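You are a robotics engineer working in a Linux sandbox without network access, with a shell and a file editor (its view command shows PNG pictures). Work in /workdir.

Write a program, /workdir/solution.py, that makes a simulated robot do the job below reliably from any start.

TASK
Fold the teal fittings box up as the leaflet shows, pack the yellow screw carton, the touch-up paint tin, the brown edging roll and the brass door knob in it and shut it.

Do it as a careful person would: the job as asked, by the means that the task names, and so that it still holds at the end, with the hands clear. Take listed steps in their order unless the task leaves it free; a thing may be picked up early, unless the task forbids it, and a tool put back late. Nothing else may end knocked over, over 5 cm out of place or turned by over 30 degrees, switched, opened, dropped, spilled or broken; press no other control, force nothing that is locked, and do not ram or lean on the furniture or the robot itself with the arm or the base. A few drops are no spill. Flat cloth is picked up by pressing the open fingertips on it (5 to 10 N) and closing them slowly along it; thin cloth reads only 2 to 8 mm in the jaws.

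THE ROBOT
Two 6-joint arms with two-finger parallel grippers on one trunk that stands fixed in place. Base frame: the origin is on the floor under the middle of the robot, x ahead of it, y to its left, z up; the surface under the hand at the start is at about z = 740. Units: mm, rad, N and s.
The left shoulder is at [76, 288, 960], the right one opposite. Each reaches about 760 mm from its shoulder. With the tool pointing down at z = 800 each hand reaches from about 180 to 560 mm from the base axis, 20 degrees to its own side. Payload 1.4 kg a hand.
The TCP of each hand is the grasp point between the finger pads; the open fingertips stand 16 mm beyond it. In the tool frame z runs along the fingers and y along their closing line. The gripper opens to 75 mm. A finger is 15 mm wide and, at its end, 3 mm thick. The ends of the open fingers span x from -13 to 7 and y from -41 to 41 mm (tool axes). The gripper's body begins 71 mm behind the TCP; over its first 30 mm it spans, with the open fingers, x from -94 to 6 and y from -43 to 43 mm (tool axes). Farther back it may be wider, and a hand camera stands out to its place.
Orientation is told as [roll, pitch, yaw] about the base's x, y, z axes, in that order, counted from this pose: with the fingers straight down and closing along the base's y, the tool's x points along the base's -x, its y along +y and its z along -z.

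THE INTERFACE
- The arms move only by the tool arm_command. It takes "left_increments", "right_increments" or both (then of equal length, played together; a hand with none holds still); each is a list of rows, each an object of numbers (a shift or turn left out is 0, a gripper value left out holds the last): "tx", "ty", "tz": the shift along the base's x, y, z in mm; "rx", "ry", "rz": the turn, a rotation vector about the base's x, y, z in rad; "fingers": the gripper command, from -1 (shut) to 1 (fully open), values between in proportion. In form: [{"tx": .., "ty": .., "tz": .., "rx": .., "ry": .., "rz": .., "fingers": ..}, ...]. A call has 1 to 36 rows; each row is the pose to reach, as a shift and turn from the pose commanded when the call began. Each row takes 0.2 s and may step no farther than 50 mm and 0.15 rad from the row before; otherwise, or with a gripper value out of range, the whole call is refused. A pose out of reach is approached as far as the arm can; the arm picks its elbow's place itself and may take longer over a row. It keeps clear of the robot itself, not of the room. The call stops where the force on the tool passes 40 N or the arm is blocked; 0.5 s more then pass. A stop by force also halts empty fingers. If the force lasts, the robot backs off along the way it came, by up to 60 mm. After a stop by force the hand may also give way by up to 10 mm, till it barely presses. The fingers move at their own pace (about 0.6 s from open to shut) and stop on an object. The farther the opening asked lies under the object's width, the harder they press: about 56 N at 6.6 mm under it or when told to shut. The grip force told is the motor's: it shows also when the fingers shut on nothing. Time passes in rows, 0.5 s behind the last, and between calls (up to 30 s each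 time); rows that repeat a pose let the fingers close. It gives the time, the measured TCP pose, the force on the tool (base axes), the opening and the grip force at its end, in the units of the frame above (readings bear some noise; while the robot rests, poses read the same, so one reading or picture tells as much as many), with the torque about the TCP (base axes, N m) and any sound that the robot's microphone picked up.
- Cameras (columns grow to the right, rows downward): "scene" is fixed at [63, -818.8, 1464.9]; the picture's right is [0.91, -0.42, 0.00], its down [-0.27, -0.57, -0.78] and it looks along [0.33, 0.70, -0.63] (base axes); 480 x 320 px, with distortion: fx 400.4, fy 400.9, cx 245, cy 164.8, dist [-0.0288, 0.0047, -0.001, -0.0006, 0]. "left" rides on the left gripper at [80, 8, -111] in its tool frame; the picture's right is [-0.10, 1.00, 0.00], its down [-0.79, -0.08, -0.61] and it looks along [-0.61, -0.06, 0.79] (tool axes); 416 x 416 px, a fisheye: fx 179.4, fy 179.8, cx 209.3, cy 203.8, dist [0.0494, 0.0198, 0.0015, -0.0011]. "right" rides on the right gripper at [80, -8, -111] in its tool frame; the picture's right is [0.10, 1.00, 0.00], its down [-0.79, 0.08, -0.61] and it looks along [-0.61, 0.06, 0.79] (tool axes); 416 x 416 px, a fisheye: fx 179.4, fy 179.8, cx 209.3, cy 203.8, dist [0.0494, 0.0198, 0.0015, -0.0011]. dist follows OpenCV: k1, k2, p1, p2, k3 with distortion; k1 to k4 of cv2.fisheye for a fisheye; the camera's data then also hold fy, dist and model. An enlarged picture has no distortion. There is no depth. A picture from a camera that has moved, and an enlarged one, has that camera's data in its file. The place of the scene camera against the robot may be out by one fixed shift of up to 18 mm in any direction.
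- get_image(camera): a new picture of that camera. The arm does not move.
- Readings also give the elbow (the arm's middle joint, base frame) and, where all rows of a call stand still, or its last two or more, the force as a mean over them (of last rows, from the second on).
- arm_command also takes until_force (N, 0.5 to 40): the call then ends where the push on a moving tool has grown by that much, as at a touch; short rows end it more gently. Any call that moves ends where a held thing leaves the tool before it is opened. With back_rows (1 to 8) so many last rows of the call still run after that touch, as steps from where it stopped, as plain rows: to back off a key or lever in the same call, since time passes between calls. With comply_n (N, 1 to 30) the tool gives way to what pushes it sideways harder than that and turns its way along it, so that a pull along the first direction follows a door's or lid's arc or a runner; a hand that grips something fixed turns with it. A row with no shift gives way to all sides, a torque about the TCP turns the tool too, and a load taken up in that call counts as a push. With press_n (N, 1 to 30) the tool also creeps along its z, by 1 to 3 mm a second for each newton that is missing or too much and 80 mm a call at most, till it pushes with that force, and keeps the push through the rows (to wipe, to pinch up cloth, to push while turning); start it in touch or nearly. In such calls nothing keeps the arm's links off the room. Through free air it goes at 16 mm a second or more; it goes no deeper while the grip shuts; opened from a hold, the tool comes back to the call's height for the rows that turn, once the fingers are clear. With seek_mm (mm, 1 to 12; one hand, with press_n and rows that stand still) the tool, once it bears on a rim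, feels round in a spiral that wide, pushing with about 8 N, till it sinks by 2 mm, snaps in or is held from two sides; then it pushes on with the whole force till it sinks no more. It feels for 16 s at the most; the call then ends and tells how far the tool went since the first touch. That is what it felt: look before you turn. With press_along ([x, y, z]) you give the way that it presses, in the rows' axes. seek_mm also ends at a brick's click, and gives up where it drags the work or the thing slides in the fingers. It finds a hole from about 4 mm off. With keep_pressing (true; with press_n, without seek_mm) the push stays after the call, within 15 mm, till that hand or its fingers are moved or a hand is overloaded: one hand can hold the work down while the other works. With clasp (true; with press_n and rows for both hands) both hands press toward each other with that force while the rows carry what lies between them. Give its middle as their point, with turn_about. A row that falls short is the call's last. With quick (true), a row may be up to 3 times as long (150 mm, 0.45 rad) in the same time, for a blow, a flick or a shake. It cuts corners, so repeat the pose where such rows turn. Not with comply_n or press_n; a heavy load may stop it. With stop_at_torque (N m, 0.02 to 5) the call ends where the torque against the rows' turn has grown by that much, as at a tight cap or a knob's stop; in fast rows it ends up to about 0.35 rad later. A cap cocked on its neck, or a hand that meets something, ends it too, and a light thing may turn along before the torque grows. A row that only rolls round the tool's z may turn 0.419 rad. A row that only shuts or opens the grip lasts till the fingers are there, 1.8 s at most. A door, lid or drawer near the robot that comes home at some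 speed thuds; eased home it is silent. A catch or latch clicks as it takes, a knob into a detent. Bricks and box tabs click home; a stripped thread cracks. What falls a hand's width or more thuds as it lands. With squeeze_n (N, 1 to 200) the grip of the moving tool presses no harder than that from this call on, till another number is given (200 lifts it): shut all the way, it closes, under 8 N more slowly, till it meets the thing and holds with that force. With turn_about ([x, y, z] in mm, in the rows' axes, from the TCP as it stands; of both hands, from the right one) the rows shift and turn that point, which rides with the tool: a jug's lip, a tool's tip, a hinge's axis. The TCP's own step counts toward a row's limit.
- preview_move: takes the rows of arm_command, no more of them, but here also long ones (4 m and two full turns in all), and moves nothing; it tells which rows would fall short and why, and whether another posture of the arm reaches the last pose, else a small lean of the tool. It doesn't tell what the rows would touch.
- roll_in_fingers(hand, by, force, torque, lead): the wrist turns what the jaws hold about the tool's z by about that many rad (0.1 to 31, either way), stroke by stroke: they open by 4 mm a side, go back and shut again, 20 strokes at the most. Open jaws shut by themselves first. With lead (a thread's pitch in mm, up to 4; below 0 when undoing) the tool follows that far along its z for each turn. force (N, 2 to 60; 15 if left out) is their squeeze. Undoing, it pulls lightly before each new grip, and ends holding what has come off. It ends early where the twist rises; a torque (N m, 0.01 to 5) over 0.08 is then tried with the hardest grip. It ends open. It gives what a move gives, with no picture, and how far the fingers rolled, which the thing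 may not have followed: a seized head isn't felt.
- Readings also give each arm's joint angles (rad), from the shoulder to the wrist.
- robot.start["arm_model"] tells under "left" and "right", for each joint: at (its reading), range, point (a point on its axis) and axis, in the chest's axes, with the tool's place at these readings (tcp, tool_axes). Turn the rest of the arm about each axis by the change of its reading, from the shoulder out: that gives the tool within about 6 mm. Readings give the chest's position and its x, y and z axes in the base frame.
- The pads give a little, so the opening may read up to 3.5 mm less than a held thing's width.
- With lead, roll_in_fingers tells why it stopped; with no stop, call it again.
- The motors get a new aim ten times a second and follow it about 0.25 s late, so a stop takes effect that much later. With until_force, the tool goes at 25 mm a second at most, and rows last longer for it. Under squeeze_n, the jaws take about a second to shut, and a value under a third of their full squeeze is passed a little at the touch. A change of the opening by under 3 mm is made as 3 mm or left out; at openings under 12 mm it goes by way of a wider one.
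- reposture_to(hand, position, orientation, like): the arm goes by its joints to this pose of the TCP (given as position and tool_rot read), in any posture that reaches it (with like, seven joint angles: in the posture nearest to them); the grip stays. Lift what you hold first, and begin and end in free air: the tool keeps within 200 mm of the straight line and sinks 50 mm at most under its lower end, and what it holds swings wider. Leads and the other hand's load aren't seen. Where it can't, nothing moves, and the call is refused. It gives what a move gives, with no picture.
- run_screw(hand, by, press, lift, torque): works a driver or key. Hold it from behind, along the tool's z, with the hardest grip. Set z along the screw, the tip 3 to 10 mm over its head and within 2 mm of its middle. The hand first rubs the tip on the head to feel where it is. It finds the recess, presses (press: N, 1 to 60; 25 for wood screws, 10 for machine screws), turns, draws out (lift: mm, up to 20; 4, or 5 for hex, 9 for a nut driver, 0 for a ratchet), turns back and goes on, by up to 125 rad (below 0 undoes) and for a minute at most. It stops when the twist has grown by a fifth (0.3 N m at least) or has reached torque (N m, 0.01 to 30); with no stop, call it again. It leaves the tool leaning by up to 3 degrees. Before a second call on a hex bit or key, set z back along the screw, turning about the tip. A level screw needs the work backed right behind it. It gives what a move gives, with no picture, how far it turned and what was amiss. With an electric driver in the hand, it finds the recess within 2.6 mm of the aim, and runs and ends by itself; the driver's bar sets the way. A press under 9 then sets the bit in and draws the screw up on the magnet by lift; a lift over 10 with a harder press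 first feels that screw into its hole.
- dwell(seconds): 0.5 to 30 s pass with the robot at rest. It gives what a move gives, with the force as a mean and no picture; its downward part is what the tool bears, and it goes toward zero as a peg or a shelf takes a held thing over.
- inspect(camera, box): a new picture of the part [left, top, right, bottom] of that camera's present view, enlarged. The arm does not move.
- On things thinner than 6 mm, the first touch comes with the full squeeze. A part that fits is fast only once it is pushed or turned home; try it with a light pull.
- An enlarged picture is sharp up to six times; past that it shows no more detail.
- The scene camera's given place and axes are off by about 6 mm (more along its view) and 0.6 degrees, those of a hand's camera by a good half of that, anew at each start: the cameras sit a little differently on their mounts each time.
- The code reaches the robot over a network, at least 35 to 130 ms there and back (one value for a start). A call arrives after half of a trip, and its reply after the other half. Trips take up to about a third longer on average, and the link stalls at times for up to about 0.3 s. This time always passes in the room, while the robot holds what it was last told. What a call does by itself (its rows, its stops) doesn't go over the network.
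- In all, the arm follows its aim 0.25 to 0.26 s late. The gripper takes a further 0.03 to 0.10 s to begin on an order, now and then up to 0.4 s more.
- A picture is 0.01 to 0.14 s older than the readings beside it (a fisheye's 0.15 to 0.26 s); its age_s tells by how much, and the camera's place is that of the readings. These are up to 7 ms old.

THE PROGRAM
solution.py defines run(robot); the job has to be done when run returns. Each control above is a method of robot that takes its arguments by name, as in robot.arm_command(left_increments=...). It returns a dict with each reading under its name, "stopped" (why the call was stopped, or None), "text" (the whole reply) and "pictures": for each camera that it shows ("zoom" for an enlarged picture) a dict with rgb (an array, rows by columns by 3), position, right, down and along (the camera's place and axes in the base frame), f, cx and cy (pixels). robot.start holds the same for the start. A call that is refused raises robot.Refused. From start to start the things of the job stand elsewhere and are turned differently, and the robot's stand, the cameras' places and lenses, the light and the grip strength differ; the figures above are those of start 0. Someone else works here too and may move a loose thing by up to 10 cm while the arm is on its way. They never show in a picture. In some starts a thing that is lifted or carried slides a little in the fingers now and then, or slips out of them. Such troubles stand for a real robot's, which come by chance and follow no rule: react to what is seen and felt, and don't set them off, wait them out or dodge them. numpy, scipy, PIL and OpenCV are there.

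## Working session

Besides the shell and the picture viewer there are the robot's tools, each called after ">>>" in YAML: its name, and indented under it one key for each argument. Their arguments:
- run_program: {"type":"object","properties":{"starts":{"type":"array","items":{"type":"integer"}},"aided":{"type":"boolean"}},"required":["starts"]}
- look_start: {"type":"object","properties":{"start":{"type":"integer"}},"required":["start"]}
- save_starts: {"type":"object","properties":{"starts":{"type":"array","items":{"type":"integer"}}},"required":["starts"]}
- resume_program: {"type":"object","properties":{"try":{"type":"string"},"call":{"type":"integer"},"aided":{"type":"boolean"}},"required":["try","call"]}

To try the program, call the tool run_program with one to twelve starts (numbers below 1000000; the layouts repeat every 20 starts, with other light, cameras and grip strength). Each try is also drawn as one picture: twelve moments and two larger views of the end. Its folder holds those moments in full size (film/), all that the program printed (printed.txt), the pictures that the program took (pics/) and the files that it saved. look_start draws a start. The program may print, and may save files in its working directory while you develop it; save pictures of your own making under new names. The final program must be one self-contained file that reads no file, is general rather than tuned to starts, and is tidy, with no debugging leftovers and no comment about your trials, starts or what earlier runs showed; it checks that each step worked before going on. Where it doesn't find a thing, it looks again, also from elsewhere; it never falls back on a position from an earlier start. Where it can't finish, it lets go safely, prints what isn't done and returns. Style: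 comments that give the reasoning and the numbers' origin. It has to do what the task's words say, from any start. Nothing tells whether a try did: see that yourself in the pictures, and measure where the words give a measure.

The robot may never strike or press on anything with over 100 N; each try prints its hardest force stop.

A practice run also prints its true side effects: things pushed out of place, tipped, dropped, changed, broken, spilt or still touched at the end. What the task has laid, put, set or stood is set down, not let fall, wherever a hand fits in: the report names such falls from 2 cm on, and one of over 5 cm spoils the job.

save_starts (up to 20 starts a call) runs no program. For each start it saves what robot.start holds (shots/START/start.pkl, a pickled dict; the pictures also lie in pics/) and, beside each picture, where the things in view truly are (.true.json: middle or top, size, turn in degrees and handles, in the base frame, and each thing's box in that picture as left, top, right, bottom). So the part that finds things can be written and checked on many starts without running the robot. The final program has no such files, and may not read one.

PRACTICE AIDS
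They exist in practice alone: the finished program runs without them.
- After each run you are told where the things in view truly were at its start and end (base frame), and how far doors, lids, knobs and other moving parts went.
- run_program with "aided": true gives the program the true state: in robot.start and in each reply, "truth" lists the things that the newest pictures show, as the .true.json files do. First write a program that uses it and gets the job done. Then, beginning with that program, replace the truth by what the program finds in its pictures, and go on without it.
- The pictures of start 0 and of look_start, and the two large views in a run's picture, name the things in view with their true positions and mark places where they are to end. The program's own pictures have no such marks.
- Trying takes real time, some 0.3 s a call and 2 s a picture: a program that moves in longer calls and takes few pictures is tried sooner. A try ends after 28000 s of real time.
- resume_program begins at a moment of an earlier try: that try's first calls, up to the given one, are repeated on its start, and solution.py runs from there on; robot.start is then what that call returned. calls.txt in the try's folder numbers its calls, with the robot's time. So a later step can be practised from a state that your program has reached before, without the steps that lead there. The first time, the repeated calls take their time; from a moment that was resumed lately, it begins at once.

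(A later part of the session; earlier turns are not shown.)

```bash
cd /workdir && ls src && wc -l src/p*.py && cat src/p8_job.py
```

```text
build.sh
p1_base.py
p2_arm.py
p3_box.py
p4_eyes.py
p5_room.py
p6_worker.py
p7_moves.py
p8_job.py
   113 src/p1_base.py
   221 src/p2_arm.py
   139 src/p3_box.py
   320 src/p4_eyes.py
   210 src/p5_room.py
   233 src/p6_worker.py
   311 src/p7_moves.py
   674 src/p8_job.py
  2221 total
# ---------------------------------------------------------------- the job

COMFORT = 4                                 # mm of margin with which a move is made without more ado
SKEWED_CARD = 6.5                           # the most that the fingers read with one card between them
DOUBLE_WALL = 9                             # what they read with two walls and an ear between them
THING_SQUEEZE, PINCH_SQUEEZE = 25, 18
EMPTY_BELOW = 10                            # the fingers' reading with no thing between them
LOOSE_FRONT = Loose(FRONT, [(wall, top, inner) for wall in range(0, 91, 10) for top, inner in
                            ((0, 0), (8, 12), (12, 28), (18, 45), (25, 65), (55, 33), (50, 65), (72, 100))])
INSIDE = (62, 85)                           # how far from the box's middle (u, v) a thing's middle can lie in it


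def pressing(newtons):
    return 0, 0, -newtons


class Job(Worker):
    def __init__(self, robot):
        super().__init__(robot)
        self.holds = {}                     # side: the part of the box that this hand holds
        self.carried = None                 # the arm, the thing's name and the grip on it
        self.in_vain = []                   # the hands and choices tried since a panel last rose
        self.packed = []
        self.locked = self.wing_caught = False

    # ------------------------------------------------------------ trying, and trying again

    def until(self, what, done, step, tries):
        """Repeat a step, which goes by what was last seen, until it has worked."""
        upset = False
        for _ in range(tries):
            try:
                if upset:
                    self.recover()
                    upset = False
                if done():
                    return
                step()
            except Trouble as trouble:
                print(f'{what}: {trouble}')
                self.room.barred += trouble.barred
                upset = True
        if upset or not done():
            raise GiveUp(what)

    def release_all(self):
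        """Stop pushing, put back what is carried, open the fingers and draw the hands out."""
        if self.carried:
            arm, name, grip = self.carried
            self.motion.call('dwell', seconds=1)        # if it has slipped out, the fingers need that long to meet
            if arm.width > EMPTY_BELOW:
                pose = table_pose(*self.room.things[name]) @ grip
                self.travel(arm, raised(pose, 65))
                self.put(pose, 75)
            else:
                del self.room.things[name]
            self.carried = None
        self.holds.clear()
        # Of two arms that all but touch, the robot lets only the upper one rise, and only away from the other.
        arms = sorted(self.arms.values(), key=lambda arm: -self.from_other(arm)[1][2])
        for arm in arms:
            apart, outward = self.from_other(arm)
            aside = shift(*np.maximum(outward, [-1, -1, 0]) * np.clip(ARMS_APART - apart, 0, 11))
            tip, gap = aside @ arm.tip(), min(arm.width + 20, 75)
            if tip[2, 3] < TABLE + 100 or arm.width < 70:
                far = max(35, TABLE + WALL_TOP + 15 - tip[2, 3])
                away = max(backed(tip, far), raised(tip, far), key=lambda pose: min(self.room.clearance(arm.side, pose, gap), 0))
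                self.move(arm, [Way(tip), Way(raised(tip, 3), gap), Way(raised(tip, 3)), Way(aside @ away)], step=12, squeeze=200)
        for arm in arms:
            self.rest(arm)

    def recover(self):
        self.release_all()
        if self.total(FRONT) > 20 and not self.locked:      # till it is locked, it may spring back at any time
            self.loose = LOOSE_FRONT
        self.find_box()

    def best(self, choices, beside=None):
        """The arm and the choice of the best option; a hand that isn't needed makes way."""
        option, rating = self.choose(choices, beside=beside)
        if rating < -15:
            raise Trouble('there is no room for the hand')
        if beside is None:
            self.rest(self.arms[-option.side])
        return self.arms[option.side], option.choice

    # ------------------------------------------------------------ holding and moving the box

    def grip_card(self, arm, pose):
        self.move(arm, self.way(pose, 0), step=5, hold=4)
        if not EMPTY_JAWS < arm.width < SKEWED_CARD:
            raise Trouble(f'the {arm.name} fingers read {arm.width:.1f} mm, not a card')

    def let_go(self, arm):
        self.holds.pop(arm.side, None)
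        pose = arm.aim()
        self.move(arm, [Way(pose, 24), Way(pose), Way(backed(pose, 30)), Way(backed(pose, 60), 75)], step=16)

    def travel(self, arm, goal, gap=None):
        if arm.side in self.holds:
            self.let_go(arm)
        super().travel(arm, goal, gap)

    def take_hold(self, choices):
        arm, (part, grip) = self.best(choices)
        self.hover(arm, backed(grip, 38), 40)
        self.move(arm, self.way(grip), step=13)
        self.grip_card(arm, grip)
        self.holds[arm.side] = part

    def side_grips(self, side):
        return handle_options([SIDE_NEXT_TO[side]], self.box.angles, [side])

    def grips_beside(self, choices):
        """The other hand's grips on the side next to it, each no freer than it leaves the best of these options."""
        return [grip._replace(free=min(grip.free, self.choose(choices, beside=self.box.pose @ grip.poses[0])[1]))
                for grip in self.side_grips(-choices[0].side)]

    def hold_for(self, choices):
        """For a move of one hand, have the other keep the box still."""
        holder, grips = self.arms[-choices[0].side], self.grips_beside(choices)
        if (self.holds.get(holder.side) != SIDE_NEXT_TO[holder.side]
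                or self.choose(choices, beside=holder.aim())[1] < min(COMFORT, self.choose(grips)[1] - 2)):
            self.take_hold(grips)
        return holder

    def comfort(self, needs, places):
        """At each place, how well the worst served need is served by its best option."""
        worst = np.full(len(places), float(AMPLE))
        for need in needs:
            best = np.full(len(places), -200.0)
            for option in sorted(need, key=lambda option: option.cost - option.free):
                # Only where it might do better than the options before it, and it would matter.
                open_ = best < np.minimum(worst, option.free - option.cost) - 1
                if open_.any():
                    best[open_] = np.maximum(best[open_], self.rate(option, np.array(places)[open_], self.room.things))
            worst = np.minimum(worst, best)
        return worst

    def bring(self, nominal, needs, ahead=(), holder=None):
        """Unless the needs are met where the box is, carry it to where they are, and if possible those ahead too.

        A holder is the side of the hand that will hold the box for the first need; if it can, it also carries it."""
        if holder:
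            needs = needs + [self.side_grips(holder)]
        raised_sides = [part for part in SIDES if self.box.angles[part] > SHALLOW_BELOW]
        for _ in range(3):
            start = self.box.place
            comfort = self.comfort(needs + [self.grips_beside(needs[0])] if holder else needs, [start])[0]
            if comfort >= COMFORT or not raised_sides:
                return
            places, card = nominal + PLACE_STEPS, card_points(self.box.angles)[::3]
            stations = [start[None], (start + places) / 2, places]
            handles = handle_options(raised_sides, self.box.angles)
            carrying = np.array([np.min(np.broadcast_arrays(*[self.rate(option, at, self.room.things) for at in stations]), 0)
                                 for option in handles])
            now, midway, there = (self.room.distance(apply(table_pose(*at.T), card), self.room.things).min(1) - 10
                                  for at in stations)
            walls = apply(table_pose(*places.T), card[card[:, 2] >= min(40, card[:, 2].max())])
            # The base's middle stays 5 cm inside the table's edge; the lid's weight lies farther in.
            # The walls only just pass under the robot's block.
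            margins = np.min([self.comfort(needs, places), carrying.max(0) + 5, there, midway - min(now[0] - 12, 0),
                              self.room.inside_edge(places) - 45, (walls[..., 0].min(1) - BLOCK[0] + 10) / 2], 0)
            later = np.clip(self.comfort(ahead, places), -8, 12) if ahead else 0
            best = np.argmax(2 * np.minimum(margins, 10) + later - norm(PLACE_STEPS * [1, 1, 3]) / 20)
            if margins[best] < comfort + 2:
                return
            wanted = [option.side == holder and option.choice[0] == SIDE_NEXT_TO[holder] for option in handles]
            option = handles[np.argmax(carrying[:, best] + 12 * np.array(wanted))]
            self.take_hold([option])
            path = np.linspace(self.box.place, places[best], 8)
            # Without a slight push the arm's errors would lift the box off the table.
            self.move(self.arms[option.side], [Way(pose, None, pressing(2)) for pose in table_pose(*path.T) @ option.choice[1]],
                      step=16, turn=4, hold=1)
            self.eyes.expect_place(places[best], 8)
            self.look()

    # ------------------------------------------------------------ folding

    def working_on(self, part, result):
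        """From here on the crease may be anywhere; the next look decides."""
        self.loose = Loose([part], np.arange(-3, 106, 3))
        self.eyes.expect(part, result, 5)

    def prise(self, part, arm, flip, tilt):
        def pose(roll, gap=75):
            return prise_pose(part, flip, tilt, roll, gap)

        level = -2.3                        # the outer finger stands a card's thickness lower
        # An edge that lies on the table slips off past 17 degrees; once the finger gets under it, it stays.
        rolls, squeeze, result = ((17,), 13, 6) if self.box.angles[part] < LYING_BELOW else ((12, 26), 11, 17)
        self.hover(arm, raised(pose(level), 45), 75)
        self.move(arm, self.way(raised(pose(level), 12)))
        self.motion.settle(arm)
        self.working_on(part, result)
        self.move(arm, [self.way(pose(level)), self.way(pose(level), None, pressing(13))], step=6)
        self.move(arm, self.way(pose(level, 68), 0, pressing(19)), hold=5, squeeze=squeeze)
        # The more the hand rolls, the more its squeeze unloads the inner finger, which must not slide.
        for roll in rolls:
            self.move(arm, self.way(pose(roll, arm.width - 1), None, pressing(23)), turn=3.5)
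        eased = raised(arm.tip(), 6)
        self.move(arm, [Way(eased, 75), Way(eased), self.way(raised(pose(0), 60))], squeeze=200)

    def fold(self, part, arm, *choice):
        self.hover(arm, fold_plan(part, self.box.angles, *choice)[1][0], GRIP_GAP)
        radius, way_in, (start, top, end) = fold_plan(part, self.box.angles, *choice)

        def grip(angle):
            return face_grip(part, resting(self.box.angles), angle, radius, *choice)

        self.move(arm, self.way(way_in[1]))
        self.motion.settle(arm)
        self.working_on(part, 0.64 * (top - 12))
        self.move(arm, self.way(way_in[2]), step=7)
        self.crease(arm, grip, start, top, end, (top == OVERFOLD) * (WING_SECONDS if 'wing' in part else HOLD_SECONDS))

    def crease(self, arm, grip, start, top, end, seconds):
        """Grip, fold, hold, and go back to about where the crease will stay before letting go."""
        self.grip_card(arm, grip(start))
        self.move(arm, self.ways(grip(sweep(start, top, 6))), step=15)
        if seconds:
            self.motion.call('dwell', seconds=seconds)
        self.move(arm, self.ways(grip(sweep(top, end, 6))), step=15)
        self.let_go(arm)

    def work_ahead(self, parts):
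        """The needs of the steps that are left for these parts."""
        return [panel_options(part, {**self.box.angles, part: angle}) for part in parts for angle in (0, 17, 46)
                if angle > self.box.angles[part] - 10]

    def raise_panel(self, part, nominal, group):
        """One more step toward upright, for a side, a wing or the flap.  A way that got nowhere loses favour."""
        def choices():
            return [option._replace(cost=option.cost + 5 * self.in_vain.count((option.side, option.choice)))
                    for option in panel_options(part, self.box.angles)]

        self.bring(nominal, [choices()], self.work_ahead(group))
        before, (arm, choice) = self.box.angles[part], self.best(choices())
        self.in_vain.append((arm.side, choice))
        (self.prise if before < PRISE_BELOW else self.fold)(part, arm, *choice)
        self.look()
        if self.box.angles[part] > before + 3:
            self.in_vain.clear()

    def fold_ear(self, part, side):
        self.bring(EARS_PLACE[side], [ear_options(ear, self.box.angles, side) for ear in EARS[side]
                                      if ear == part or not self.is_folded(ear)], holder=-side)
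        holder = self.hold_for(ear_options(part, self.box.angles, side))
        arm, (flip, tilt, start) = self.best(ear_options(part, self.box.angles, side), holder.aim())

        def grip(angle):
            return ear_grip(part, self.box.angles, angle, flip, tilt)

        def entry():
            return make_pose(grip(start)[:3, :3], grip(self.box.angles[part])[:3, 3])

        self.hover(arm, backed(entry(), 38), 44)
        self.move(arm, self.way(entry()), step=12)
        self.working_on(part, SQUARE)
        self.crease(arm, grip, start, OVERFOLD, 88, HOLD_SECONDS)
        self.look(4)

    def is_folded(self, part):
        return self.box.angles[part] >= DONE_FROM

    def total(self, parts):
        return sum(self.box.angles[part] for part in parts)

    def working_on_front(self, result):
        self.loose = LOOSE_FRONT
        for part, angle in front_angles(result).items():
            self.eyes.expect(part, angle, 5)

    def curl_front(self):
        """Give the front's three creases enough of a set for a finger to get under the inner wall."""
        self.bring(FRONT_PLACE, [curl_options(self.box.angles)] + locking_needs(), holder=LEFT)
        holder = self.hold_for(curl_options(self.box.angles))
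        level = holder.aim()
        arm, choice = self.best(curl_options(self.box.angles), level)
        self.hover(arm, curl_entry(self.box.angles, *choice)[0], CURL_GAP)
        _, between, touching = curl_entry(self.box.angles, *choice)
        self.working_on_front(CURL_END)
        self.move(holder, Way(self.box.pose @ TIPPED @ np.linalg.inv(self.box.pose) @ level), step=8, turn=2.5, hold=1)
< truncated lines 303-408 >
...ox.angles, numbers, *choice)

        self.hover(arm, backed(grip(back_start(self.box.angles)), 40), 30)
        start = back_start(self.box.angles)
        self.move(arm, self.way(grip(start)), step=12)
        self.working_on_back(range(0, 41, 10))
        self.crease(arm, grip, start, BACK_TOP, BACK_END, HOLD_SECONDS)
        for part, angle in zip(BACK, (25, 7)):
            self.eyes.expect(part, angle, 5)
        self.look()

    def ready_lid(self):
        """Put right what would keep the lid from swinging shut."""
        wall, lid = back_start(self.box.angles)
        # A lid that is bent more than its wall gives way first, and its wings run into the ears.
        if wall < min(lid - 5, 35):
            self.raise_back()
        for part in LID_FLAPS[:2]:
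            if self.box.angles[part] < KNOCKED_BELOW and self.total(BACK) < 120:
                self.raise_panel(part, CLOSING_PLACE, [])
        if self.wing_caught:
            for side in BOTH:
                self.take_hold(self.side_grips(side))
            self.wing_caught = False

    def swing_lid(self):
        """One hand pushes the lid.  The other first keeps the box from sliding, then tucks the flap in past the wall."""
        left, right = self.arms[LEFT], self.arms[RIGHT]
        if self.total(BACK) < 120:
            self.bring(CLOSING_PLACE, shutting_needs(self.box.angles))
        self.rest(left)
        self.hover(right, shift(-15, 0, 30) @ BACKSTOP, 0)
        self.move(right, self.ways([shift(-10, 0, 0) @ BACKSTOP, BACKSTOP]), step=10)
        start, angles = self.total(BACK), self.box.angles
        self.hover(left, shift(35, 0, 25 * (start > 110)) @ lid_push(start, angles), 0)

        def lid(total, push=NO_PUSH):
            return self.way(lid_push(max(total, start), angles), None, push)

        self.working_on_back(range(0, 91, 10))
        forward = -2 * (angles['lid'] > BENT_FROM), 0, 0        # what the short lever takes
        self.move(left, [lid(total, forward) for total in sweep(start, 144, 6) if total >= start] + [lid(150)], step=15)
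        if norm(left.lag()) > 16:
            self.move(left, [lid(total) for total in sweep(150, 60, 6)], step=15)
            self.wing_caught = True
            raise Trouble('a wing is caught on the side')
        if start < 150:
            for part, angle in zip(BACK, (89, 58)):
                self.eyes.expect(part, angle, 4)
        self.move(right, self.ways([shift(-15, 0, 0) @ BACKSTOP, flap_push(-110, 85)]), step=15, hold=1)
        self.tuck_flap(lid)

    def tuck_flap(self, lid):
        """Push the flap in while it is still above the wall, and bring it down inside with the lid."""
        left, right = self.arms[LEFT], self.arms[RIGHT]
        self.glance(right)
        # Too hard a push would slide the box, so it gets deeper only if the flap has landed on the wall.
        for u in (-56, -51, -46):
            self.motion.move({left: lid(159), right: self.way(flap_push(-92, 76))}, step=12)
            for arm in (left, right):
                self.motion.settle(arm)
            self.move(right, self.way(flap_push(u, 76)), step=6)
            self.motion.move({left: lid(171), right: self.way(flap_push(u - 4, 62))}, step=3)
            if left.lag()[2] < 6:
                return self.move(right, self.ways([flap_push(-90, 70), flap_push(-110, 110)]), step=15)
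        raise Trouble('the flap is caught on the wall')

    def shut(self):
        left, right = self.arms[LEFT], self.arms[RIGHT]
        if self.total(BACK) < TUCKED_FROM:
            self.ready_lid()
            self.swing_lid()
        else:
            self.hover(left, raised(LID_PRESS, 35), 0)
            self.working_on_back(range(0, 91, 10))
        self.move(left, [self.way(LID_PRESS), self.way(LID_PRESS, None, pressing(6))], step=5)
        self.motion.call('dwell', seconds=HOLD_SECONDS)
        # Only friction holds the lid: it follows a finger that leaves fast, and stays under one that leaves slowly.
        # The first 2 mm take longest, as the joints' friction turns round there.
        self.move(left, [self.way(LID_PRESS, None, pressing(newtons)) for newtons in range(5, -1, -1)], hold=2)
        for rise, step in ((2, 0.1), (14, 1)):
            self.move(left, Way(raised(left.aim(), rise)), step=step)
        self.lift_off(left)
        for part in BACK:
            self.eyes.expect(part, 90, 2)
        for arm in (right, left):
            self.rest(arm)
        self.look()

    # ------------------------------------------------------------ the things

    def spot_things(self, views):
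        """Look all over the table for the things whose place isn't known."""
        points = ground(MAP_X, MAP_Y, 0)
        allowed = (self.room.distance(points) > 15) & (self.room.inside_edge(points) > 0)
        if self.locked:
            card = np.ones(allowed.shape, np.uint8)
            card[cell_of(self.box.points())] = 0
            allowed &= CELL * distance_transform_edt(card) > 12
        for name, thing in THINGS.items():
            if name not in self.room.things and name not in self.packed:
                place = spot(thing, views, allowed & (self.room.distance(points, self.room.things) > 6))
                if place is not None:
                    self.room.things[name] = place

    def slot_place(self, name):
        return np.array([*apply(self.box.pose, [*THINGS[name].slot, 0])[:2], self.box.place[2] + 90])

    def is_inside(self, place):
        return self.locked and (abs(apply(np.linalg.inv(self.box.pose), [*place[:2], TABLE])[:2]) < INSIDE).all()

    def sighting(self, name, view, near):
        """How clearly the thing shows near a place (1 is just enough), and where."""
        thing = THINGS[name]
        mark, floor = (thing.boxed, CARD) if self.is_inside(near) else (thing.near, 0)
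        place, contrast = pinpoint(mark, view, near, floor)
        place[2] = near[2] + (place[2] - near[2] + 90) % 180 - 90
        return contrast / mark.least, place

    def locate(self, name, arm, near):
        """Make sure by a picture from this hand that the thing is near a place."""
        view = self.picture(arm)
        self.eyes.admit([view])
        clearness, place = self.sighting(name, view, near)
        self.room.things.pop(name, None)
        if clearness < 1:
            raise Trouble('it is not where it should be')
        self.room.things[name] = place
        return place

    def find_thing(self, name):
        """Look into the box and over the table, with one hand and then with the other as well."""
        views = []
        for arm in sorted(self.arms.values(), key=lambda arm: -arm.side * THINGS[name].slot[1]):
            self.rest(self.other(arm))
            if self.locked:
                self.travel(arm, self.view_pose(arm, apply(self.box.pose, [0, 0, 20])), 75)
                view = self.picture(arm)
                self.eyes.track([view], 5)
                for clearness, place in sorted((self.sighting(name, view, self.slot_place(other)) for other in THINGS),
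                                               key=lambda found: -found[0]):
                    if clearness > 1 and self.is_inside(place) and all(
                            norm((place - self.slot_place(other))[:2]) > 30 for other in self.packed):
                        self.room.things[name] = place
                        return
            views += self.tour(arm, HIGH_VIEWS)
            self.eyes.admit(views)
            self.spot_things(views)
            if name in self.room.things:
                return
        raise Trouble('it is not to be seen')

    def others(self, name):
        return [other for other in self.room.things if other != name]

    def pick_choices(self, name, packing):
        card = apply(np.linalg.inv(table_pose(*self.room.things[name])), self.box.points())
        return pick_options(THINGS[name], card, packing)

    def packing_grip(self, name):
        return self.choose(self.pick_choices(name, True), self.room.things[name], things=self.others(name))

    def pick(self, name, option):
        arm, (grip, width), expected = self.arms[option.side], option.choice, self.room.things[name]
        self.rest(self.other(arm))
        self.travel(arm, table_pose(*expected) @ raised(grip, 65), option.gap)
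        place = self.locate(name, arm, expected)
        if norm((place - expected)[:2]) > 22:
            raise Trouble('it has been moved')
        pose = table_pose(*place) @ grip
        self.move(arm, Way(raised(pose, 32)))
        self.motion.settle(arm)
        self.move(arm, Way(pose), step=12)
        self.move(arm, Way(pose, 0), hold=6, squeeze=THING_SQUEEZE)
        # A thing that has fallen on its side is narrower, and still fits under the lid.
        if not EMPTY_BELOW < arm.width < width + 4:
            raise Trouble(f'the fingers read {arm.width:.1f} mm, not its width')
        self.carried = arm, name, grip

    def put(self, pose, gap):
        """Set the carried thing down from right over its place, and take the hand away upward."""
        arm = self.carried[0]
        self.motion.settle(arm)
        self.move(arm, Way(pose), step=8, hold=1)
        if arm.width < EMPTY_BELOW:
            raise Trouble('it has slipped out of the fingers')
        self.carried = None
        self.move(arm, [Way(pose, gap), Way(pose), Way(pose), Way(raised(pose, 50)), Way(raised(pose, 70), 75)],
                  step=12, squeeze=200)

    def is_parked(self, name):
        if name not in self.room.things:
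            return False
        return abs(self.room.things[name][1]) > 360 and self.packing_grip(name)[1] > -5

    def parking_plan(self, name, option):
        """The score of the best parking spot for this grip, the grip and the spot."""
        start, others = self.room.things[name], self.others(name)
        spots = ground(np.arange(340, 521, 20), np.arange(400, 521, 20) * option.side, 0).reshape(-1, 3)
        # The thing is set down with the fingers facing away from the arm's foot, as is easiest to take it again.
        facing = np.arctan2(-option.choice.pose[1, 0], -option.choice.pose[0, 0])
        turn = np.degrees(np.arctan2(spots[:, 1] - FOOT * option.side, spots[:, 0] - 60) - facing) - start[2]
        spots[:, 2] = start[2] + (turn + 180) % 360 - 180
        paths = np.linspace(start, spots, 7)
        margins = np.min([self.rate(option, paths.reshape(-1, 3)).reshape(7, -1).min(0),
                          self.rate(option, [start], others).repeat(len(spots)), self.room.inside_edge(spots) - 50,
                          self.room.distance(spots, others) - 65, self.room.distance(spots) - 85,
                          self.room.bare[cell_of(spots)] - 25], 0)
        scores = np.minimum(margins, 15) - norm(spots[:, :2] - start[:2]) / 25
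        return scores.max(), option, spots[scores.argmax()]

    def park(self, name):
        """The box needs the middle of the table, so the thing waits at the side; it is carried as low as it can be."""
        if name not in self.room.things:
            return self.find_thing(name)
        start, others = self.room.things[name], self.others(name)
        choices = [option for option in self.pick_choices(name, False) if self.rate(option, [start], others)[0] > -20]
        if not choices:
            raise Trouble('it is out of reach')
        _, option, goal = max((self.parking_plan(name, option) for option in choices), key=lambda plan: plan[0])
        arm, grip = self.arms[option.side], option.choice.pose
        self.pick(name, option)
        path, card = np.linspace(self.room.things[name], goal, 12), self.box.points()
        crossed = card[norm(card[:, None, :2] - path[:, :2]).min(1) < 40, 2].max(initial=TABLE) - TABLE
        height = max(crossed + 9, 9 if self.room.distance(path[1:], others).min() > 45 else 42)
        self.move(arm, [Way(pose) for pose in raised(table_pose(*path.T) @ grip, height)], step=20)
        self.put(table_pose(*goal) @ grip, 75)
        self.locate(name, arm, goal)

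    def pack(self, name):
        if name not in self.room.things:
            return self.find_thing(name)
        thing, (option, rating) = THINGS[name], self.packing_grip(name)
        place = self.room.things[name]
        # A thing that has fallen into the box is left there if it lies in its place or can't be got at.
        if not self.is_inside(place) or (norm((place - self.slot_place(name))[:2]) > 10 and rating > -10):
            if rating < -10:
                return self.park(name)
            slots = slot_options(thing, self.box.angles, option.side)
            self.bring(CLOSING_PLACE, [slots])
            arm, slot = self.best(slots)
            self.pick(name, option)
            self.hover(arm, raised(slot, 62), None)
            self.put(self.box.pose @ slot, thing.width + 9)
            self.locate(name, arm, self.slot_place(name))
        del self.room.things[name]
        self.packed.append(name)

    # ------------------------------------------------------------ all of it

    def steps(self):
        """What is to be done, in order: its name, the test that it is done, a step toward it and how many steps it may take."""
        yield 'finding the box', lambda: self.room.charted, lambda: self.spot_things(self.survey()), 3
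        for name in THINGS:
            yield f'moving the {name} aside', partial(self.is_parked, name), partial(self.park, name), 5
        # The first side has to be raised where the blank lies; from then on it is a handle.
        for part in sorted(SIDES, key=lambda part: -self.choose(prise_options(part, FLAT))[1]):
            yield f'folding the {part} up', partial(self.is_folded, part), \
                partial(self.raise_panel, part, SIDES_PLACE, SIDES), 20
        for side in BOTH:
            for part in EARS[side]:
                yield f'folding the {part} in', partial(self.is_folded, part), partial(self.fold_ear, part, side), 5
        yield 'locking the front wall', lambda: self.locked, self.form_front, 8
        for part in LID_FLAPS:
            yield f'folding the {part} in', partial(self.is_folded, part), \
                partial(self.raise_panel, part, LID_PLACE, LID_FLAPS), 20
        yield 'raising the back wall', lambda: self.total(BACK) >= RAISED_FROM, self.raise_back, 4
        for name in THINGS:
            yield f'packing the {name}', lambda name=name: name in self.packed, partial(self.pack, name), 6
        yield 'shutting the lid', lambda: self.total(BACK) >= SHUT_FROM, self.shut, 6


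def run(robot):
    job = Job(robot)
    steps = job.steps()
    try:
        for step in steps:
            job.until(*step)
        print('The box is folded, packed and shut.')
    except GiveUp as step:
        print('Not done:', ', '.join([str(step)] + [name for name, *_ in steps]))
    for _ in range(3):
        try:
            return job.release_all()
        except Trouble as trouble:
            print(f'letting go: {trouble}')
```

```bash
cd /workdir && sed -n 218,335p src/p8_job.py
```

```text
        """Grip, fold, hold, and go back to about where the crease will stay before letting go."""
        self.grip_card(arm, grip(start))
        self.move(arm, self.ways(grip(sweep(start, top, 6))), step=15)
        if seconds:
            self.motion.call('dwell', seconds=seconds)
        self.move(arm, self.ways(grip(sweep(top, end, 6))), step=15)
        self.let_go(arm)

    def work_ahead(self, parts):
        """The needs of the steps that are left for these parts."""
        return [panel_options(part, {**self.box.angles, part: angle}) for part in parts for angle in (0, 17, 46)
                if angle > self.box.angles[part] - 10]

    def raise_panel(self, part, nominal, group):
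        """One more step toward upright, for a side, a wing or the flap.  A way that got nowhere loses favour."""
        def choices():
            return [option._replace(cost=option.cost + 5 * self.in_vain.count((option.side, option.choice)))
                    for option in panel_options(part, self.box.angles)]

        self.bring(nominal, [choices()], self.work_ahead(group))
        before, (arm, choice) = self.box.angles[part], self.best(choices())
        self.in_vain.append((arm.side, choice))
        (self.prise if before < PRISE_BELOW else self.fold)(part, arm, *choice)
        self.look()
        if self.box.angles[part] > before + 3:
            self.in_vain.clear()

    def fold_ear(self, part, side):
        self.bring(EARS_PLACE[side], [ear_options(ear, self.box.angles, side) for ear in EARS[side]
                                      if ear == part or not self.is_folded(ear)], holder=-side)
        holder = self.hold_for(ear_options(part, self.box.angles, side))
        arm, (flip, tilt, start) = self.best(ear_options(part, self.box.angles, side), holder.aim())

        def grip(angle):
            return ear_grip(part, self.box.angles, angle, flip, tilt)

        def entry():
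            return make_pose(grip(start)[:3, :3], grip(self.box.angles[part])[:3, 3])

        self.hover(arm, backed(entry(), 38), 44)
        self.move(arm, self.way(entry()), step=12)
        self.working_on(part, SQUARE)
        self.crease(arm, grip, start, OVERFOLD, 88, HOLD_SECONDS)
        self.look(4)

    def is_folded(self, part):
        return self.box.angles[part] >= DONE_FROM

    def total(self, parts):
        return sum(self.box.angles[part] for part in parts)

    def working_on_front(self, result):
        self.loose = LOOSE_FRONT
        for part, angle in front_angles(result).items():
            self.eyes.expect(part, angle, 5)

    def curl_front(self):
        """Give the front's three creases enough of a set for a finger to get under the inner wall."""
        self.bring(FRONT_PLACE, [curl_options(self.box.angles)] + locking_needs(), holder=LEFT)
        holder = self.hold_for(curl_options(self.box.angles))
        level = holder.aim()
        arm, choice = self.best(curl_options(self.box.angles), level)
        self.hover(arm, curl_entry(self.box.angles, *choice)[0], CURL_GAP)
        _, between, touching = curl_entry(self.box.angles, *choice)
        self.working_on_front(CURL_END)
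        self.move(holder, Way(self.box.pose @ TIPPED @ np.linalg.inv(self.box.pose) @ level), step=8, turn=2.5, hold=1)
        self.move(arm, self.ways([between, touching]), step=10)
        self.motion.move({arm: self.way(curl_grip(CURL_START, *choice), 12), holder: Way(level)}, step=4, turn=2)
        self.crease(arm, lambda numbers: curl_grip(numbers, *choice), CURL_START, CURL_TOP, CURL_END, HOLD_SECONDS)
        self.look()

    def press(self, arm, pose, newtons):
        self.hover(arm, raised(pose, 25), 0)
        self.move(arm, self.way(raised(pose, 8)), step=10)
        self.motion.settle(arm)
        self.move(arm, [self.way(pose), self.way(pose, None, pressing(newtons))], step=8, hold=1)

    def lift_off(self, arm):
        tip = arm.tip()
        self.move(arm, [Way(tip), Way(raised(tip, 70))], step=20)

    def roll_front(self, arm):
        """Roll the inner wall over and pinch it to the front wall."""
        rolling = rolling_ways(self.box.angles)
        first, gap, _ = rolling[0]
        beside = shift(-7 if gap else -18, 0, 3) @ first
        self.hover(arm, backed(beside, 40), gap)
        self.move(arm, self.way(beside), step=15)
        self.working_on_front((50, 12, 45))
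        self.move(arm, [self.way(*way) for way in rolling], step=10)
        # There it has no leverage.  The creases keep some of the turn, so the next go starts from higher up.
        if arm.lag() @ self.box.pose[:3, 0] < -11:
            raise Trouble('the finger has stuck near the crease')
        # The arm is soft, so the opening goes by the height that the fingers have truly got down to.
        for newtons in np.arange(3, 24, 2):
            height = min(arm.tip()[2, 3] - TABLE, 56)
            if height < PINCH_HEIGHT + 4:
                break
            gap = straddling_gap(height - 6)
            self.move(arm, self.way(straddle(height - 6, gap), gap, pressing(newtons)), step=6)
        else:
            raise Trouble('the fingers are stuck on top of the wall')
        self.move(arm, [self.way(straddle(height, gap), gap, (3, 0, -5)) for gap in (30, 24, 19, 15)])
        self.move(arm, self.way(straddle(height, 10), 0), hold=4, squeeze=PINCH_SQUEEZE)
        # If the tabs meet the base too soon, the inner wall has to rise, which it can only while the pads are off it.
        for _ in range(8):
            if arm.width < DOUBLE_WALL + 2:
                break
            self.move(arm, self.way(straddle(height, arm.width), arm.width + 5), hold=1)
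            self.move(arm, self.way(straddle(height + 2, 10), 0), hold=6, squeeze=2 * PINCH_SQUEEZE)
        if not DOUBLE_WALL - 2 < arm.width < DOUBLE_WALL + 9:
            raise Trouble(f'the fingers read {arm.width:.1f} mm, not the double wall')
        self.working_on_front((90, 55, 122))
        for part in SIDES + [ears[0] for ears in EARS.values()]:
            self.eyes.expect(part, 89, 2)

    def lock_front(self):
        """While one hand pinches the double wall, the other pushes its top down till the tabs click into their slots."""
```

```bash
cd /workdir && cat src/p6_worker.py
```

```text
# ---------------------------------------------------------------- choosing a way

# One way to make a move: the hand, its key poses in the frame of the box or a thing, its opening, its
# clearance from the card, a handicap in mm of clearance, and what the move needs to know to go this way.
Option = namedtuple('Option', 'side poses gap free cost choice')
BOTH = (LEFT, RIGHT)
ON_TABLE = table_pose(0, 0, 0)


def options(sides, poses, gap, card, cost, choice):
    """The same poses for each of these hands; the fingers may touch the card, the rest of the hand not."""
    poses = np.array(poses)
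    free = gap_between(apply(poses, hand_centres(gap)[FINGER_BALLS:]), HAND[FINGER_BALLS:, 3], card, 0).min()
    return [Option(side, poses, gap, min(AMPLE, 2 * free + 8), cost, choice) for side in sides]


def card_points(angles, without=()):
    """The card in the box's own frame."""
    return Shape((0, 0, 0), angles).points(without) - [0, 0, TABLE]


def mirrored(side, x, y, z, heading, tilt, roll):
    """A pose given for the left hand, for either hand."""
    return shift(x, y * side, z) @ pointing(heading * side, tilt, roll * side)


def backed(pose, distance):
    return pose @ shift(0, 0, -distance)


def raised(pose, height):
    return shift(0, 0, height) @ pose


# ---------------------------------------------------------------- getting about and looking

# Out of the other arm's way, with the camera turned to the box.
REST = (310, 430, 860, 15, 0, -42)
# First the table from high up, then the blank from low down, in poses as varied as those of the work.
HIGH_VIEWS = [(340, 230, 930, -20, 0, 0), (440, 150, 900, -70, 0, 0), (490, 260, 900, 0, 30, 0),
              (420, 260, 900, 85, 0, 0), (400, 420, 900, 10, 0, 0)]
LOW_VIEWS = [(420, 110, 820, 0, 20, -40), (490, 60, 830, -25, 35, 0), (430, 60, 820, 0, 25, 35),
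             (380, 40, 820, -30, 0, 0), (420, 80, 820, 55, -15, 0), (340, 120, 820, -110, 0, 0)]
WIDE_REACHES = (50, 30, 18, 10, 5, 3)       # for the pictures of an arm whose errors aren't known yet


class Worker:
    """Moves about and looks, whatever the job."""

    def __init__(self, robot):
        self.motion = Motion(robot)
        self.arms = self.motion.arms
        self.eyes = Eyes(self.arms)
        self.room = Room(self.arms)
        self.gains = {camera: white_balance(picture) for camera, picture in robot.start['pictures'].items()}
        self.scene = View(robot.start['pictures']['scene'], self.gains['scene'])
        self.loose = NONE_LOOSE             # the creases that were worked on since the last look

    @property
    def box(self):
        return self.eyes.box

    def other(self, arm):
        return self.arms[-arm.side]

    def way(self, pose, gap=None, push=NO_PUSH):
        """A way-point given in the box's frame."""
        return Way(self.box.pose @ pose, gap, self.box.pose[:3, :3] @ push)

    def ways(self, poses):
        return [self.way(pose) for pose in poses]

    def move(self, arm, ways, **pace):
        self.motion.move({arm: ways}, **pace)

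    def rate(self, option, places, things=()):
        """The option's tightest margin, less its handicap, with its frame at each of these places."""
        poses = table_pose(*np.transpose(places))[:, None] @ option.poses
        return np.minimum(self.room.clearance(option.side, poses, option.gap, things).min(1), option.free) - option.cost

    def choose(self, choices, place=None, beside=None, things=None):
        """The best option here, and its rating; beside is the pose that the other hand has meanwhile."""
        place = self.box.place if place is None else place
        ratings = []
        for option in choices:
            rating = self.rate(option, [place], self.room.things if things is None else things)[0]
            if beside is not None:
                apart = gap_between(*balls(option.side, table_pose(*place) @ option.poses, option.gap)[:2],
                                    *balls(-option.side, beside, 10)[:2])
                rating = min(rating, apart.min() - ARMS_APART - option.cost)
            ratings.append(rating)
        return choices[np.argmax(ratings)], max(ratings)

    def card(self):
        """Points on the card, wherever its loose creases may be."""
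        fixed, _, shapes = self.eyes.guesses(self.loose, 12)
        return np.vstack([self.box.points()[::2]] + [shape.points(fixed)[::5] for shape in shapes])

    def route(self, arm, goal):
        """Up, across by the joints and down again, as low as the box, the room and the other arm allow."""
        start, other = arm.aim(), self.other(arm)
        others = balls(other.side, other.aim(), other.width)[:2]
        card, home = self.card(), np.array([330, 330 * arm.side])
        best = -np.inf, None
        for back, height in itertools.product((0, 50, 120), (815, 850, 890, 940, 1000)):
            ends = [make_pose(pose[:3, :3], [*(pose[:2, 3] + back * unit(home - pose[:2, 3])), max(pose[2, 3], height)])
                    for pose in (start, goal)]
            first, last = solve(arm.side, np.array(ends))
            across = chain(arm.side, np.linspace(first, last, int(abs(last - first).max() / 0.15) + 2))[0]
            poses = np.array([blend(start, ends[0], 0.6), *across, blend(goal, ends[1], 0.6)])
            centres, radii, _ = balls(arm.side, poses, max(arm.gap, 40))
            # Near its two ends a path may be as close to the card as they are.
            leeway = np.maximum(0, 45 - np.minimum(*[norm(poses[:, :3, 3] - end[:3, 3]) for end in (start, goal)]))
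            score = min(AMPLE, self.room.clearance(arm.side, poses, arm.gap, self.room.things).min(),
                        gap_between(centres, radii, *others).min() - 15,
                        (gap_between(centres, radii, card, 0) + leeway).min()) - height / 60 - back / 30
            if score > best[0]:
                best = score, across
        across = best[1]
        rows = np.cumsum([0] + [rows_between(*pair, 41, 7.3) for pair in zip(across, across[1:])])
        stations = np.interp(sweep(0, rows[-1], 1), rows, np.arange(len(rows)))
        return [blend(across[int(at)], across[int(np.ceil(at))], at % 1) for at in stations] + [goal]

    def travel(self, arm, goal, gap=None):
        arm.bias = np.zeros(6)
        up, *onward = self.route(arm, goal)
        self.move(arm, [Way(up)] + [Way(pose, gap) for pose in onward], step=43, turn=7.7, hold=1,
                  squeeze=None if gap is None else 200)
        if not arm.in_step:
            self.motion.get_in_step(arm)

    def from_other(self, arm):
        """How far the arm is from the other one by their readings, and the direction that leads away."""
        (mine, radii, _), (others, _, _) = (balls(one.side, chain(one.side, one.joints)[0], one.width)
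                                            for one in (arm, self.other(arm)))
        gaps = norm(mine[:, None] - others) - radii[:, None] - radii
        i, j = np.unravel_index(gaps.argmin(), gaps.shape)
        return gaps.min(), unit(mine[i] - others[j])

    def rest(self, arm):
        pose = mirrored(arm.side, *REST)
        if norm(arm.aim()[:3, 3] - pose[:3, 3]) > 20:
            self.travel(arm, pose, 75)

    def picture(self, arm):
        return View(self.motion.call('get_image', camera=arm.name)['pictures'][arm.name], self.gains[arm.name], arm)

    def scene_picture(self):
        """The scene camera's view of the box, enlarged."""
        self.scene.correct(self.eyes.state)
        pixels = self.scene.project(self.box.points())
        low, high = np.clip([pixels.min(0) - 25, pixels.max(0) + 25], 0, self.scene.rgb.shape[1::-1]).astype(int)
        reply = self.motion.call('inspect', camera='scene', box=[*low.tolist(), *high.tolist()])
        return View(reply['pictures']['zoom'], self.gains['scene'])

    def tour(self, arm, poses):
        """Pictures from those of these poses that are clear of the room."""
        for numbers in poses:
            pose = mirrored(arm.side, *numbers)
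            if self.room.clearance(arm.side, pose, 75) > 0:
                self.travel(arm, pose, 75)
                yield self.picture(arm)
        self.rest(arm)

    def survey(self):
        """Find the blank, learn the errors of the arms and cameras from it, and map the table."""
        for arm in self.arms.values():
            self.motion.get_in_step(arm)
        self.rest(self.arms[RIGHT])
        high = [view for arm in self.arms.values() for view in self.tour(arm, HIGH_VIEWS)]
        self.eyes.aim(high)
        self.eyes.expect_place(self.eyes.search(high, np.arange(-180, 180, 6)), 35)
        for view in high:
            self.eyes.admit([view])
            self.eyes.fit([view], WIDE_REACHES)
        self.eyes.admit(high)
        self.room.chart(high, self.box)
        for arm in self.arms.values():
            views = [view for view in high if view.side == arm.side]
            for view in self.tour(arm, LOW_VIEWS):
                views.append(view)
                self.eyes.admit([view])
                self.eyes.fit([view])
            self.eyes.fit_mount(views)
        scene = [self.scene_picture()]
        self.eyes.admit(scene + high)
        self.eyes.fit(scene, WIDE_REACHES)
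        self.look()
        self.room.charted = True
        return high

    def look(self, slack=8):
        """See where the box and its loose creases are, from where the hands stand."""
        views = [self.picture(arm) for arm in self.arms.values()] + [self.scene_picture()]
        if not self.eyes.track(views, slack, self.loose):
            raise Trouble('the box does not look as expected')
        self.loose = NONE_LOOSE

    def glance(self, arm):
        """A picture from where the hand is corrects the moves that follow; in doubt the other cameras are asked too."""
        views = [self.picture(arm)]
        if not (self.eyes.track(views, 3) or self.eyes.track(views + [self.picture(self.other(arm)), self.scene_picture()], 3)):
            raise Trouble('the box has moved')

    def hover(self, arm, pose, gap):
        self.travel(arm, self.box.pose @ pose, gap)
        self.glance(arm)

    def view_pose(self, arm, target):
        """A clear pose with the camera 25 cm from a point, looking at it aslant."""
        heading = np.degrees(np.arctan2(target[1] - FOOT * arm.side, target[0] - 60))
        card, choices = self.card() - [0, 0, TABLE], []
        for turn, tilt, distance in itertools.product((0, -30, 30), (25, 40, 10), (130, 180, 230)):
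            pose = shift(*target - [0, 0, TABLE]) @ pointing(heading + turn, tilt) @ shift(-80, 0, -distance)
            choices += options([arm.side], [pose, backed(pose, -70)], 75, card, len(choices) / 4, pose)
        return ON_TABLE @ self.choose(choices, (0, 0, 0), self.other(arm).aim())[0].choice

    def find_box(self):
        """Look from both sides, and search the whole table if the box is not about where it was."""
        views = [self.scene_picture()]
        for arm in self.arms.values():
            views.append(self.picture(arm))
            self.travel(arm, self.view_pose(arm, apply(self.box.pose, [50, 0, 20])), 75)
            views.append(self.picture(arm))
            self.rest(arm)
        for _ in range(4):
            if self.eyes.track(views, 10, self.loose):
                self.loose = NONE_LOOSE
                return
            self.eyes.expect_place(self.eyes.search(views, np.arange(-60, 61, 5), self.loose), 10)
        raise Trouble('the box is not to be found')
```

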